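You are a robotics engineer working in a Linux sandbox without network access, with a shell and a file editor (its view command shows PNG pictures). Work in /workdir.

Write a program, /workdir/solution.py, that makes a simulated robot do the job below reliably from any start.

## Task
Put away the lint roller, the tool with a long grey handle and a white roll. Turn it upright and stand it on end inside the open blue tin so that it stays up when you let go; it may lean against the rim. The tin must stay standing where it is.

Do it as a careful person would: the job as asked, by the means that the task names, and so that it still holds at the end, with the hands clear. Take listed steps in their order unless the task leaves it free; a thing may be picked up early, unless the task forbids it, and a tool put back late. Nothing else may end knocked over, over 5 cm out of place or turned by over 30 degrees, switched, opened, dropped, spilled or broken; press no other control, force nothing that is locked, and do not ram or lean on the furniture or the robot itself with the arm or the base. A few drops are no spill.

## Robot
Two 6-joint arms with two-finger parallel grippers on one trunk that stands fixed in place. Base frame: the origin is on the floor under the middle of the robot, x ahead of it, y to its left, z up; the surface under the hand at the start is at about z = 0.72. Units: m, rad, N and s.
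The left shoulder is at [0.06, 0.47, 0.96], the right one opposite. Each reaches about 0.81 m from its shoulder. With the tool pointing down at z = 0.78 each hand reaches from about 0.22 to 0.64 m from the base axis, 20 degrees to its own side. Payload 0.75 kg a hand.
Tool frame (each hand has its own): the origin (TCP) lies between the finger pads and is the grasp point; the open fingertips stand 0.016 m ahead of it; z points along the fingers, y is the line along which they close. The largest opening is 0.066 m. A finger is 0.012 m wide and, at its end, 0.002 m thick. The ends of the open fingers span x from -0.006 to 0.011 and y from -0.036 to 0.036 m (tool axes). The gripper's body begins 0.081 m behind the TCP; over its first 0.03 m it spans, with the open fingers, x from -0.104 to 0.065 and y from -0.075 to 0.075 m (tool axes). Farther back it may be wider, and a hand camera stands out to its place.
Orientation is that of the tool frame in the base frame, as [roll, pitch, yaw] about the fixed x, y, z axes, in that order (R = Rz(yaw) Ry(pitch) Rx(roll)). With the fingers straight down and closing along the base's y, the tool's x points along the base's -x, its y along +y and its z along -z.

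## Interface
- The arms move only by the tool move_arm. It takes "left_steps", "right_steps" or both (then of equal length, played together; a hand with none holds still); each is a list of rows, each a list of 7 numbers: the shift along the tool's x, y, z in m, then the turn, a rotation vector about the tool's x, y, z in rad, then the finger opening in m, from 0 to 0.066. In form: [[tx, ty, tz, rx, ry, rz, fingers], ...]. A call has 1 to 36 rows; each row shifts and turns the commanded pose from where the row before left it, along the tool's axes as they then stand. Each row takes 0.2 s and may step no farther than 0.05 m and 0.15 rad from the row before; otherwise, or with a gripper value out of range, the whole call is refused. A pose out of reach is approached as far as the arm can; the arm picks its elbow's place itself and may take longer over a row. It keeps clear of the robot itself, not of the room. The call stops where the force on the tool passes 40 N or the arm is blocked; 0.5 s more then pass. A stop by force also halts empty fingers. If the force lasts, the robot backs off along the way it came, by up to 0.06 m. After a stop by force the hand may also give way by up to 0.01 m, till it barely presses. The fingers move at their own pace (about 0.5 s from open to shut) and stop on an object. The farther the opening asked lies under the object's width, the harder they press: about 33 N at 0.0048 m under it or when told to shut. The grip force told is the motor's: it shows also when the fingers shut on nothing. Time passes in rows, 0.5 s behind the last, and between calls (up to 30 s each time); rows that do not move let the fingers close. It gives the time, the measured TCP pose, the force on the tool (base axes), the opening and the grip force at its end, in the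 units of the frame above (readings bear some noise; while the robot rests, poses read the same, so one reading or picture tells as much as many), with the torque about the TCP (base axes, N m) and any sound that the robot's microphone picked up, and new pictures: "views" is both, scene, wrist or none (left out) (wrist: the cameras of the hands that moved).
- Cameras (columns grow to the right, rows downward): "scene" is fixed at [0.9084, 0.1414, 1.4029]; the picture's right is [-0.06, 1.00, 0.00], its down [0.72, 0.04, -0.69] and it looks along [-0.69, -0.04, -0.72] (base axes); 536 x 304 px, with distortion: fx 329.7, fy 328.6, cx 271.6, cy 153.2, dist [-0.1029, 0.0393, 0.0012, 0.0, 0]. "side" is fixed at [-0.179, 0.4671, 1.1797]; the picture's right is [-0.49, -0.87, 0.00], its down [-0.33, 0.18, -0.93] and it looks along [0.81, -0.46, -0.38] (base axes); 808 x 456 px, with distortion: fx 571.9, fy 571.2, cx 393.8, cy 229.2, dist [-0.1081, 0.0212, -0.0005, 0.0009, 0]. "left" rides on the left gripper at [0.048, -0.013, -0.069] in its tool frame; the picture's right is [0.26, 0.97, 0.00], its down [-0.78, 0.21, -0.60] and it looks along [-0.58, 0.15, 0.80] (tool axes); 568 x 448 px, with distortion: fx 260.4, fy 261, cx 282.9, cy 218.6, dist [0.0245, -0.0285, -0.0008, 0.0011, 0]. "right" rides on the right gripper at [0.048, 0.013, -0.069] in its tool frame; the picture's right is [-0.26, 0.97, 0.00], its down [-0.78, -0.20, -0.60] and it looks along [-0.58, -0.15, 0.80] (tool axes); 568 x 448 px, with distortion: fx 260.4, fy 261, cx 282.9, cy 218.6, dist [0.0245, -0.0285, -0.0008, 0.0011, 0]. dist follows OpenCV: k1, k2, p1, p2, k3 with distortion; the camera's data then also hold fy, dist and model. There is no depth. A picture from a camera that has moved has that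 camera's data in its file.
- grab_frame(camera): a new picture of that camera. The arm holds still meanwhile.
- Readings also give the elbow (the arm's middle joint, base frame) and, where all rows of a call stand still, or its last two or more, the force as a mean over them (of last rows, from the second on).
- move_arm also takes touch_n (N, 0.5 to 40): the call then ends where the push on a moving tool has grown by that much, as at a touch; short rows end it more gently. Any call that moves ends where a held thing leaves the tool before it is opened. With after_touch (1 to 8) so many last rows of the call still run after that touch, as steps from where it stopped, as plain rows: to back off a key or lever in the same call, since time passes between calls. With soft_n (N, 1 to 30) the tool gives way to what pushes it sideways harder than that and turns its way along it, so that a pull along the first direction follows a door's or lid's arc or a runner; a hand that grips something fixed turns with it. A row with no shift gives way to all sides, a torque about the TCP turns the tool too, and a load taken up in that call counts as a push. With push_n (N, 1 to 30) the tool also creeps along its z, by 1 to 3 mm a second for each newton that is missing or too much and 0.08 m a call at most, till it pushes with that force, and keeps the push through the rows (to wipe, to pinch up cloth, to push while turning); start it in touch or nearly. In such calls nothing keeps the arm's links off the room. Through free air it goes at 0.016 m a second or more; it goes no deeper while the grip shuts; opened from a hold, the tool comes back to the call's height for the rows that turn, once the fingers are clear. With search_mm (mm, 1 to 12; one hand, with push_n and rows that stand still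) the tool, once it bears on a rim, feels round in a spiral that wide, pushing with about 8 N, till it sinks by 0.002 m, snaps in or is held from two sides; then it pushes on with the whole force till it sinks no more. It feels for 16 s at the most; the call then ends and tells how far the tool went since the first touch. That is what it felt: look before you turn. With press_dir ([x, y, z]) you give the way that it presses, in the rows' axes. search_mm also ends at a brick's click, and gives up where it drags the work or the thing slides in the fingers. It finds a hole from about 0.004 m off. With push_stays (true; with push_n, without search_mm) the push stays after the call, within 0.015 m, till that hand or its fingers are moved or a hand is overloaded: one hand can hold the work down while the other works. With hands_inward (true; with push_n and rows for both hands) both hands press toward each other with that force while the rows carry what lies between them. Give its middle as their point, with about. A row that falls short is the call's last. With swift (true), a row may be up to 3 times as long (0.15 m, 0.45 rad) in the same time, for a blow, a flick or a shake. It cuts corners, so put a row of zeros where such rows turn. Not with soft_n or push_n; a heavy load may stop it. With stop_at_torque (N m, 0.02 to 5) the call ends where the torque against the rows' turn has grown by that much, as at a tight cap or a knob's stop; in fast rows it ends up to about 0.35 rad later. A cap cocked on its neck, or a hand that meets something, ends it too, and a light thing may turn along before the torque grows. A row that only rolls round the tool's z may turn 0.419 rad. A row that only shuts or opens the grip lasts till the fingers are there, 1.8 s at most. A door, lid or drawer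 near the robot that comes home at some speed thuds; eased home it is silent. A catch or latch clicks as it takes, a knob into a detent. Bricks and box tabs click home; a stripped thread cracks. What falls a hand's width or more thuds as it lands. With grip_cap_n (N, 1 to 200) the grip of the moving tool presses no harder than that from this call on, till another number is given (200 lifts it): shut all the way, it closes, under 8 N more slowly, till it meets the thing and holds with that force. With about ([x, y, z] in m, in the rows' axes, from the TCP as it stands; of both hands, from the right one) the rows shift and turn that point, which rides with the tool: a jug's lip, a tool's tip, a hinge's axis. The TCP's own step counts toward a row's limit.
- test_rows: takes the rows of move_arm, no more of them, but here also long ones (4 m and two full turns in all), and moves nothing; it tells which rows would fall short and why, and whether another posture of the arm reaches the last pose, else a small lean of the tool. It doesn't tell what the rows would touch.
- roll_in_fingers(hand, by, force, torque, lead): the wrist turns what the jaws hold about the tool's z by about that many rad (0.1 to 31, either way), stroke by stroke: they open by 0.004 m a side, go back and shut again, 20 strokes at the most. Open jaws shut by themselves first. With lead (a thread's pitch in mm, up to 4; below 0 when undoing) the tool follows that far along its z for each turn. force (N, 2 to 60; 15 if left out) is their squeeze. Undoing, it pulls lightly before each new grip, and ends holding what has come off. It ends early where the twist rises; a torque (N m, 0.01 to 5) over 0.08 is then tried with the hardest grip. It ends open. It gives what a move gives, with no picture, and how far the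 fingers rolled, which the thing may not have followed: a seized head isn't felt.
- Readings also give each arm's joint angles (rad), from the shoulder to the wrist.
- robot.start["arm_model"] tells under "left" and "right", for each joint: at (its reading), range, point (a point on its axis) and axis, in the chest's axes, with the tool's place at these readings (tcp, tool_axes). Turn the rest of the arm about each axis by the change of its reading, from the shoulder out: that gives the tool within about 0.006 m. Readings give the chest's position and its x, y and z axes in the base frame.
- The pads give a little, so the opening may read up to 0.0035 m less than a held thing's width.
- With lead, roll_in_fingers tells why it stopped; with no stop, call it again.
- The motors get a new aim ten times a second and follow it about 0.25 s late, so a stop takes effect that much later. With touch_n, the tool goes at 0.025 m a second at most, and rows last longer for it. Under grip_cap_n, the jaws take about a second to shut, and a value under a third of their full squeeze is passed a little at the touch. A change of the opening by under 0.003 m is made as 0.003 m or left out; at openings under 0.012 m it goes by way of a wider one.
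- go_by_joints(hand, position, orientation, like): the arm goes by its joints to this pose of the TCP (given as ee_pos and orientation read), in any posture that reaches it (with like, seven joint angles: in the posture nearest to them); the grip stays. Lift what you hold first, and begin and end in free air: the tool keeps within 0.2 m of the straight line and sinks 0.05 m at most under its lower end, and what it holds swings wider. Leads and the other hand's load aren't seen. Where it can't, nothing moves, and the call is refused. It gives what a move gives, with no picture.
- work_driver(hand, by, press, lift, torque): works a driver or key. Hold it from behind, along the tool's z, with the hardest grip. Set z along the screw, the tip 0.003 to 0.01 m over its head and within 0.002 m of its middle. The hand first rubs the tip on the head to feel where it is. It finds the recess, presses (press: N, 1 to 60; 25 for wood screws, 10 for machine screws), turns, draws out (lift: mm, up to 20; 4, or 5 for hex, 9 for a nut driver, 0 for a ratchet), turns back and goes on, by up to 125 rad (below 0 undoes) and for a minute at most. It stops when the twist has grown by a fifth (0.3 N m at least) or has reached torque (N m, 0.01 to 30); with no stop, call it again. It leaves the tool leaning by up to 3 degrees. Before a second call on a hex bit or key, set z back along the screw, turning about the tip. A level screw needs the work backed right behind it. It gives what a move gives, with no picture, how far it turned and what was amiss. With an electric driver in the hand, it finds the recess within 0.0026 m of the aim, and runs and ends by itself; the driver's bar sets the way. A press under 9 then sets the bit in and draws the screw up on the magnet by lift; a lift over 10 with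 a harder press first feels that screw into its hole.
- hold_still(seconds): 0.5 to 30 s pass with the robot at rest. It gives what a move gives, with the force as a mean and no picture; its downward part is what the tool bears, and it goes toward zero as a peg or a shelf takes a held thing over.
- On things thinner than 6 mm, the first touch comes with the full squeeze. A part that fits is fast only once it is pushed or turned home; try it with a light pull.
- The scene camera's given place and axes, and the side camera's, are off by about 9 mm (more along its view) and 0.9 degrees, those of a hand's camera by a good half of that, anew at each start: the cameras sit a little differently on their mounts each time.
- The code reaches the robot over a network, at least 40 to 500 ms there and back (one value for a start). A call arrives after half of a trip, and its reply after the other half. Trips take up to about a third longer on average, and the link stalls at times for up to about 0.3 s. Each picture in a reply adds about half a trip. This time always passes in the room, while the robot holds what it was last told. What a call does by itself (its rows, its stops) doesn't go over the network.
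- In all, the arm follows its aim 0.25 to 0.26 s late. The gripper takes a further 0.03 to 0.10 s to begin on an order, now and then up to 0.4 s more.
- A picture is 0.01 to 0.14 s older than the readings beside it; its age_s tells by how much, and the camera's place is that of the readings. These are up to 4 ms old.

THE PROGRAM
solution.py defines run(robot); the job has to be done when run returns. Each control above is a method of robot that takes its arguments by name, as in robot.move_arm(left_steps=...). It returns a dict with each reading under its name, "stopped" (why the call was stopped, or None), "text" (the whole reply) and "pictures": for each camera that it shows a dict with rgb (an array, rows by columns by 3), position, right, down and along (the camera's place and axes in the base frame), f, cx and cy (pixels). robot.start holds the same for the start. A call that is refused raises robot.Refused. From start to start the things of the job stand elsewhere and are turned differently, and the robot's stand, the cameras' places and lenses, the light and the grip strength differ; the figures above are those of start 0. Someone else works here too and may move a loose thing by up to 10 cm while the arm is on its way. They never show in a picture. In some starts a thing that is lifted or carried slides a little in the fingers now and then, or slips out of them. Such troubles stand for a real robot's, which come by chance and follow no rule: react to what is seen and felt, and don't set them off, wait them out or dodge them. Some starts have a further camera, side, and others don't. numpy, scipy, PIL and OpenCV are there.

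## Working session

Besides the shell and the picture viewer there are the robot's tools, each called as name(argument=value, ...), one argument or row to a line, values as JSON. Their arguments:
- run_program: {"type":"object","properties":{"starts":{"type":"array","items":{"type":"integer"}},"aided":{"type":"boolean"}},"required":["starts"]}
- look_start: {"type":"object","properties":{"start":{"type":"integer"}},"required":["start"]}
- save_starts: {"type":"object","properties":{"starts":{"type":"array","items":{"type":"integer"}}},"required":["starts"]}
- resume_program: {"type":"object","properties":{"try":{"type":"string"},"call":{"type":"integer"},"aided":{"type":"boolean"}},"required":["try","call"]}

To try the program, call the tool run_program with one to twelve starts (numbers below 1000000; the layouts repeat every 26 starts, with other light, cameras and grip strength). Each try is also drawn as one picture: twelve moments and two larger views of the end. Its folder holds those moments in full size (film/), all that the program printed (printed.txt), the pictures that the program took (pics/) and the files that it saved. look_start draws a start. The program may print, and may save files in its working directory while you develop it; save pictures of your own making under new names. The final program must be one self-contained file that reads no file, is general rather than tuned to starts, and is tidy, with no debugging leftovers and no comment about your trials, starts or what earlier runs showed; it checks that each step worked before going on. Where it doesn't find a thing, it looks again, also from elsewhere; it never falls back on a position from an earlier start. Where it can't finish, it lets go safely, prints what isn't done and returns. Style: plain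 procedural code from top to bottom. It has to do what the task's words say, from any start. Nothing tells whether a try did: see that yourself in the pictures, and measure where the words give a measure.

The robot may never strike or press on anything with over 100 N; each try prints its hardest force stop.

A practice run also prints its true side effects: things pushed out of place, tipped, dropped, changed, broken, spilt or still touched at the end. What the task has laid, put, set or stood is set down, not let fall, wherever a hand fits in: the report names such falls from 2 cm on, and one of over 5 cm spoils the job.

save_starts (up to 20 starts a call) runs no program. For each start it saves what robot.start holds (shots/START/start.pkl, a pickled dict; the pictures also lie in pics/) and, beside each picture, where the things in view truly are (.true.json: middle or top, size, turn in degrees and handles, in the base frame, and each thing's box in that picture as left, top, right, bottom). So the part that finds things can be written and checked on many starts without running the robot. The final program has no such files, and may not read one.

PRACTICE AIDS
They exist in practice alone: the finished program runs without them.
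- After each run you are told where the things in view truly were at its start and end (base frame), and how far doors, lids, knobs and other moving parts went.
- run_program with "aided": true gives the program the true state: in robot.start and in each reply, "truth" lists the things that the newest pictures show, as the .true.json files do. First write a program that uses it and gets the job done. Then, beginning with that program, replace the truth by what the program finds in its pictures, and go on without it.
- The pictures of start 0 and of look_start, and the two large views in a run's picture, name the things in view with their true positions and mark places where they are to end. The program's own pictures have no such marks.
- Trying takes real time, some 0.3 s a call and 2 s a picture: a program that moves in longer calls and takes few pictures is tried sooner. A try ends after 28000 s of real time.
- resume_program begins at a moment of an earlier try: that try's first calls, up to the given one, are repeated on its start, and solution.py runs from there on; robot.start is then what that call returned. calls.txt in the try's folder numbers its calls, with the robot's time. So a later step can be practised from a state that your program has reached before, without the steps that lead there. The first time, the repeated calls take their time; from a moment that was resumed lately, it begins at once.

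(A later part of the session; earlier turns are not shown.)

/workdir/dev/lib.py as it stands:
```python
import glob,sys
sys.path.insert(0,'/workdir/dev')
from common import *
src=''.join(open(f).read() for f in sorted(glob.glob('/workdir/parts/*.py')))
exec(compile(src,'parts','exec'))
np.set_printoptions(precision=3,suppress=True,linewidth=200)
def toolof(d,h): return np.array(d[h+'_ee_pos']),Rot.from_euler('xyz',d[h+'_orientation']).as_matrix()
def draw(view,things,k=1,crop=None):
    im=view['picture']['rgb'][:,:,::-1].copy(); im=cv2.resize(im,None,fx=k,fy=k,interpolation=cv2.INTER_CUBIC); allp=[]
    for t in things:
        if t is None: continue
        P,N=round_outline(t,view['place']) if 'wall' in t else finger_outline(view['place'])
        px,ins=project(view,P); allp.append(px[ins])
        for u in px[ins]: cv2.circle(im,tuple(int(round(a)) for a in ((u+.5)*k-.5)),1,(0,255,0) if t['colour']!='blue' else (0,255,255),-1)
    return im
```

View /workdir/start0/pics/000_scene.png

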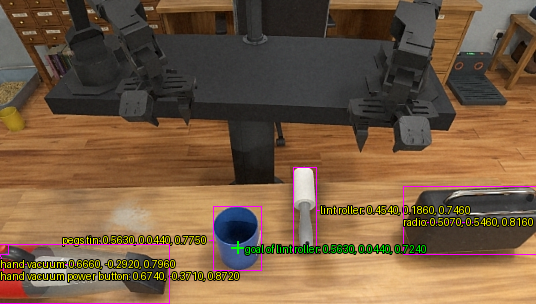

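View /workdir/start0/pics/000_side.png

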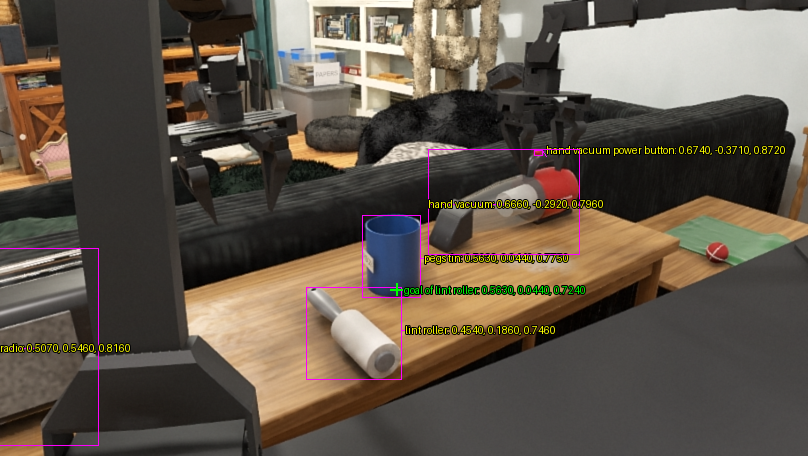

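```bash
cd /workdir; cat dev/t_start.py dev/t_plan.py; head -c 5000 runs/004_start12/printed.txt; ls runs/003_start0 runs/003_start0/pics; cat runs/003_start0/calls.txt | head -40
```

```text
from lib import *
import time
rng=range(int(sys.argv[1]),int(sys.argv[2])); E=[]
for s in rng:
    d,t=load(s); t0=time.time()
    views=[fixed_view(d['pictures'][c]) for c in ('scene','side') if c in d['pictures'] and (c!='side' or len(sys.argv)<4)]
    ms=[]
    for h in ('left','right'):
        m=mount_error(d['pictures'][h],toolof(d,h)); ms.append(m is not None)
        views.append(hand_view(d['pictures'][h],toolof(d,h),np.zeros(6) if m is None else m))
    tin,rol=fit_found(views,[search_tin(views),search_lying_roller(views)])
    r=t['lint roller']
    if tin is None or rol is None: print(s,'MISSING',tin is None,rol is None); continue
    c=rol['place']+0.1085*rol['axes'][:,2]; yaw=np.degrees(np.arctan2(-rol['axes'][1,2],-rol['axes'][0,2]))
    e=np.r_[1000*(tin['place'][:2]-t['pegs tin']['centre'][:2]),1000*(c-r['centre']),(yaw-r['yaw']+180)%360-180]; E.append(e)
    print(s,np.round(e,1),tin['seen'],rol['seen'],ms,'L',np.round(views[-2]['moved']*[1e3,1e3,1e3,57,57,57],1),'%.1fs'%(time.time()-t0))
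print('rms',np.sqrt((np.array(E)**2).mean(0)),'mean',np.mean(E,0))
from lib import *
import time
ims=[]
for s in range(int(sys.argv[1]),int(sys.argv[2])):
    d,t=load(s)
    views=[fixed_view(d['pictures'][c]) for c in ('scene','side') if (c!='side' or len(sys.argv)<4)]
    for h in ('left','right'):
        m=mount_error(d['pictures'][h],toolof(d,h))
        views.append(hand_view(d['pictures'][h],toolof(d,h),np.zeros(6) if m is None else m))
    tin,rol=fit_found(views,[search_tin(views),search_lying_roller(views)])
    t0=time.time(); room=room_map(views,rol,tin); t1=time.time(); p=make_plan(room,rol)
    if p['cost']<np.inf:
        pose,_=lying_pose(p['grip'],rol['place'],rol['axes'][:,2],p['sideways']); q=joints_for(p['hand'],*pose)
        print(s,p['hand'],'cost %.1f'%p['cost'],'st %.3f sl %.0f fl %d side %.0f'%(p['shape'][0],np.degrees(p['shape'][1]),p['shape'][2],np.degrees(p['sideways'])),'stretch %.3f clear %.3f'%(np.linalg.norm(wrist_from_shoulder(p['hand'],*pose)),clearance(room,arm_balls(p['hand'],q))),'stand',np.round(standing_cost(room,p['hand'],p['grip']),2),'lay',p['lay'],'%.1f %.1fs'%(t1-t0,time.time()-t1))
    else: print(s,'NO PLAN')
    H=(room['distance']<0).sum(2); im=cv2.applyColorMap((H*12).astype(np.uint8),cv2.COLORMAP_JET); im=cv2.resize(im,None,fx=3,fy=3,interpolation=0)
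    px=lambda P:(int((P[1]+0.55)*300+1),int((P[0]-0.2)*300+1))
    for n,th in t.items():
        if 'size' in th and 'centre' in th:
            a=np.radians(th['yaw']); u=heading(a)*th['size'][0]/2; w=heading(a+np.pi/2)*th['size'][1]/2; c=np.array(th['centre'])
            cv2.polylines(im,[np.array([px(c+u+w),px(c+u-w),px(c-u-w),px(c-u+w)])],True,(255,255,255),1)
    cv2.putText(im,str(s),(5,20),0,0.6,(255,255,255),2); ims.append(im)
cv2.imwrite('z.png',tile(ims,4))
park right 1.7 cmd [ 0.2   -0.031  1.641 -0.     1.532 -0.   ] cmd-meas [-0.006 -0.034 -0.     0.002  0.008 -0.01 ] F 18 dp [  4.   3. -12.] 
first left 3.5 cmd [-0.6    0.321  1.336  0.     1.484  0.5  ] cmd-meas [ 0.002 -0.002 -0.02   0.002 -0.001  0.008] F 19 dp [-5.  1. -6.] 
down0.45 left 4.8 cmd [-0.6    0.35   1.462 -0.     1.33   0.5  ] cmd-meas [ 0.002 -0.003  0.003  0.002 -0.005  0.008] F 8 dp [-1. -1. -0.] 
down0.45 left 6.4 cmd [-0.6    0.428  1.584  0.     1.129  0.5  ] cmd-meas [ 0.    -0.003 -0.003  0.     0.     0.006] F 8 dp [-1.  0. -2.] 
down0.45 left 7.9 cmd [-0.6    0.35   1.462 -0.     1.33   0.5  ] cmd-meas [ 0.    -0.039 -0.016  0.002  0.007  0.004] F 10 dp [ -4.   2. -23.] 
down0.53 left 10.1 cmd [-0.6    0.656  0.952 -0.     1.533  0.5  ] cmd-meas [-0.001 -0.002 -0.025  0.002  0.011  0.003] F 28 dp [-3.  2. -8.] 
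down0.53 left 11.7 cmd [-0.6    0.699  1.112  0.     1.331  0.5  ] cmd-meas [-0.001 -0.001 -0.009  0.002  0.003  0.003] F 8 dp [-1.  2. -3.] 
down0.53 left 13.3 cmd [-0.6    0.656  0.952 -0.     1.533  0.5  ] cmd-meas [-0.001 -0.044 -0.031  0.002  0.016  0.003] F 10 dp [ -3.   2. -31.] 
down0.57 left 15.0 cmd [-0.6    0.886  0.663  0.     1.592  0.5  ] cmd-meas [-0.001  0.001 -0.032  0.002  0.014  0.001] F 35 dp [-3.  2. -9.] 
down0.57 left 16.6 cmd [-0.6    0.921  0.831 -0.     1.39   0.5  ] cmd-meas [-0.003 -0.006  0.005  0.002 -0.008  0.001] F 10 dp [-0.  1. -1.] 
down0.57 left 18.1 cmd [-0.6    0.886  0.663  0.     1.592  0.5  ] cmd-meas [-0.001 -0.037 -0.033  0.002  0.016  0.001] F 13 dp [ -4.   4. -31.] 
down0.59 left 19.7 cmd [-0.6    1.084  0.345  0.     1.712  0.5  ] cmd-meas [-0.001  0.019 -0.069  0.002  0.031  0.001] F 32 dp [-2.  3. -9.] 
down0.59 left 21.2 cmd [-0.6    1.07   0.608  0.     1.464  0.5  ] cmd-meas [-0.003 -0.01  -0.012  0.002  0.003  0.001] F 17 dp [ -2.   3. -10.] 
down0.59 left 22.9 cmd [-0.6    1.084  0.345  0.     1.712  0.5  ] cmd-meas [-0.001  0.    -0.034  0.002  0.016  0.001] F 27 dp [ -1.   2. -10.] 
up left 27.5 cmd [-0.6    0.321  1.336  0.     1.484  2.   ] cmd-meas [ 0.002 -0.04   0.001 -0.003  0.     0.009] F 20 dp [  1.  -1. -17.] 
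lev0.600 left 33.7 cmd [-0.8    0.356  1.86   0.    -0.645  0.   ] cmd-meas [-0.006 -0.009  0.001 -0.007 -0.013 -0.002] F 9 dp [ 2.  1. -8.] 
lev0.600 left 35.2 cmd [-0.8    0.487  1.893  0.    -0.81   0.   ] cmd-meas [-0.002 -0.002  0.003 -0.003 -0.012  0.   ] F 8 dp [ 2.  0. -2.] 
lev0.600 left 36.6 cmd [-0.8    0.614  1.89   0.    -0.933  0.   ] cmd-meas [-0.002 -0.004  0.    -0.002 -0.011  0.   ] F 6 dp [ 0.  1. -5.] 
lev0.600 left 38.5 cmd [-0.8    0.356  1.86   0.    -0.645  0.   ] cmd-meas [ 0.001 -0.042 -0.018  0.003  0.004 -0.009] F 10 dp [ -0.   1. -32.] 
lev0.660 left 40.1 cmd [-0.8    0.52   1.578  0.    -0.527  0.   ] cmd-meas [-0.001 -0.004 -0.019  0.002  0.002 -0.009] F 18 dp [ -1.   3. -11.] 
lev0.660 left 41.6 cmd [-0.8    0.632  1.611  0.    -0.672  0.   ] cmd-meas [-0.002 -0.003  0.004 -0.002 -0.012 -0.003] F 7 dp [ 1.  0. -3.] 
lev0.660 left 43.0 cmd [-0.8    0.742  1.608  0.    -0.78   0.   ] cmd-meas [-0.002 -0.005 -0.003 -0.003 -0.012 -0.002] F 6 dp [-0.  1. -7.] 
lev0.660 left 45.0 cmd [-0.8    0.52   1.578  0.    -0.527  0.   ] cmd-meas [-0.001 -0.049 -0.01  -0.002 -0.002 -0.005] F 9 dp [  1.  -0. -37.] 
lev0.720 left 46.7 cmd [-0.8    0.709  1.233  0.    -0.372  0.   ] cmd-meas [-0.002 -0.005 -0.02   0.002  0.    -0.007] F 24 dp [ -0.   2. -13.] 
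lev0.720 left 48.2 cmd [-0.8    0.805  1.271  0.    -0.505  0.   ] cmd-meas [-0.002 -0.01   0.007 -0.003 -0.011  0.   ] F 10 dp [ 2.  0. -6.] 
lev0.720 left 49.6 cmd [-0.8    0.902  1.268  0.    -0.599  0.   ] cmd-meas [-0.001 -0.004 -0.004  0.    -0.006 -0.003] F 9 dp [-0.  1. -6.] 
lev0.720 left 51.6 cmd [-0.8    0.709  1.233  0.    -0.372  0.   ] cmd-meas [-0.001 -0.048 -0.022 -0.002  0.005 -0.003] F 10 dp [ -0.   0. -45.] 
lev0.750 left 52.9 cmd [-0.8    0.825  1.015  0.    -0.269 -0.   ] cmd-meas [-0.001 -0.006 -0.022  0.002  0.003 -0.007] F 28 dp [ -1.   2. -14.] 
lev0.750 left 54.5 cmd [-0.8    0.912  1.058  0.    -0.399 -0.   ] cmd-meas [-0.001 -0.006 -0.001 -0.003 -0.008  0.002] F 10 dp [ 0.  1. -7.] 
lev0.750 left 55.8 cmd [-0.8    1.004  1.055  0.    -0.488  0.   ] cmd-meas [-0.002 -0.01  -0.004 -0.003 -0.008  0.002] F 6 dp [ -0.   1. -11.] 
lev0.750 left 57.8 cmd [-0.8    0.825  1.015  0.    -0.269 -0.   ] cmd-meas [-0.001 -0.055 -0.018 -0.003  0.005 -0.002] F 10 dp [  1.  -0. -49.] 
lev0.770 left 59.2 cmd [-0.8    0.921  0.831  0.    -0.181 -0.   ] cmd-meas [-0.001 -0.004 -0.029  0.003  0.007 -0.009] F 32 dp [ -1.   2. -16.] 
lev0.770 left 60.7 cmd [-0.8    0.999  0.884  0.    -0.312  0.   ] cmd-meas [-0.001 -0.013  0.006 -0.002 -0.01   0.   ] F 10 dp [ 1.  0. -8.] 
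lev0.770 left 62.1 cmd [-0.8    1.089  0.88   0.    -0.398  0.   ] cmd-meas [-0.002 -0.012  0.002 -0.005 -0.014  0.003] F 8 dp [  0.   1. -12.] 
lev0.770 left 64.1 cmd [-0.8    0.921  0.831  0.    -0.181 -0.   ] cmd-meas [-0.001 -0.051 -0.022 -0.002  0.004 -0.0runs/003_start0:
calls.txt
film
film.png
log.pkl
pics
printed.txt
solution.py

runs/003_start0/pics:
000_left.json
000_left.png
000_right.json
000_right.png
000_scene.json
000_scene.png
000_side.json
000_side.png
005_left.json
005_left.png
005_scene.json
005_scene.png
006_left.json
006_left.png
007_left.json
007_left.png
007_scene.json
007_scene.png
008_left.json
008_left.png
008_scene.json
008_scene.png
009_left.json
009_left.png
009_scene.json
009_scene.png
013_left.json
013_left.png
013_right.json
013_right.png
013_scene.json
013_scene.png
014_left.json
014_left.png
014_right.json
014_right.png
014_scene.json
014_scene.png
015_left.json
015_left.png
015_right.json
015_right.png
015_scene.json
015_scene.png
016_left.json
016_left.png
016_right.json
016_right.png
016_scene.json
016_scene.png
017_left.json
017_left.png
017_right.json
017_right.png
017_scene.json
017_scene.png
018_left.json
018_left.png
018_right.json
018_right.png
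018_scene.json
018_scene.png
019_left.json
019_left.png
019_right.json
019_right.png
019_scene.json
019_scene.png
020_scene.json
020_scene.png
021_left.json
021_left.png
021_right.json
021_right.png
021_scene.json
021_scene.png
1 1.1 s move_arm
2 2.4 s move_arm
3 2.7 s test_rows
4 4.3 s go_by_joints
5 5.3 s move_arm
6 7.2 s move_arm
7 8.8 s move_arm
8 10.5 s move_arm
9 13.4 s move_arm
10 15.9 s go_by_joints
11 19.3 s go_by_joints
12 20.3 s move_arm
13 25.1 s move_arm
14 27.7 s move_arm
15 29.2 s move_arm
16 30.8 s move_arm
17 32.2 s move_arm
18 33.8 s move_arm
19 35.7 s move_arm
20 37.9 s move_arm
```

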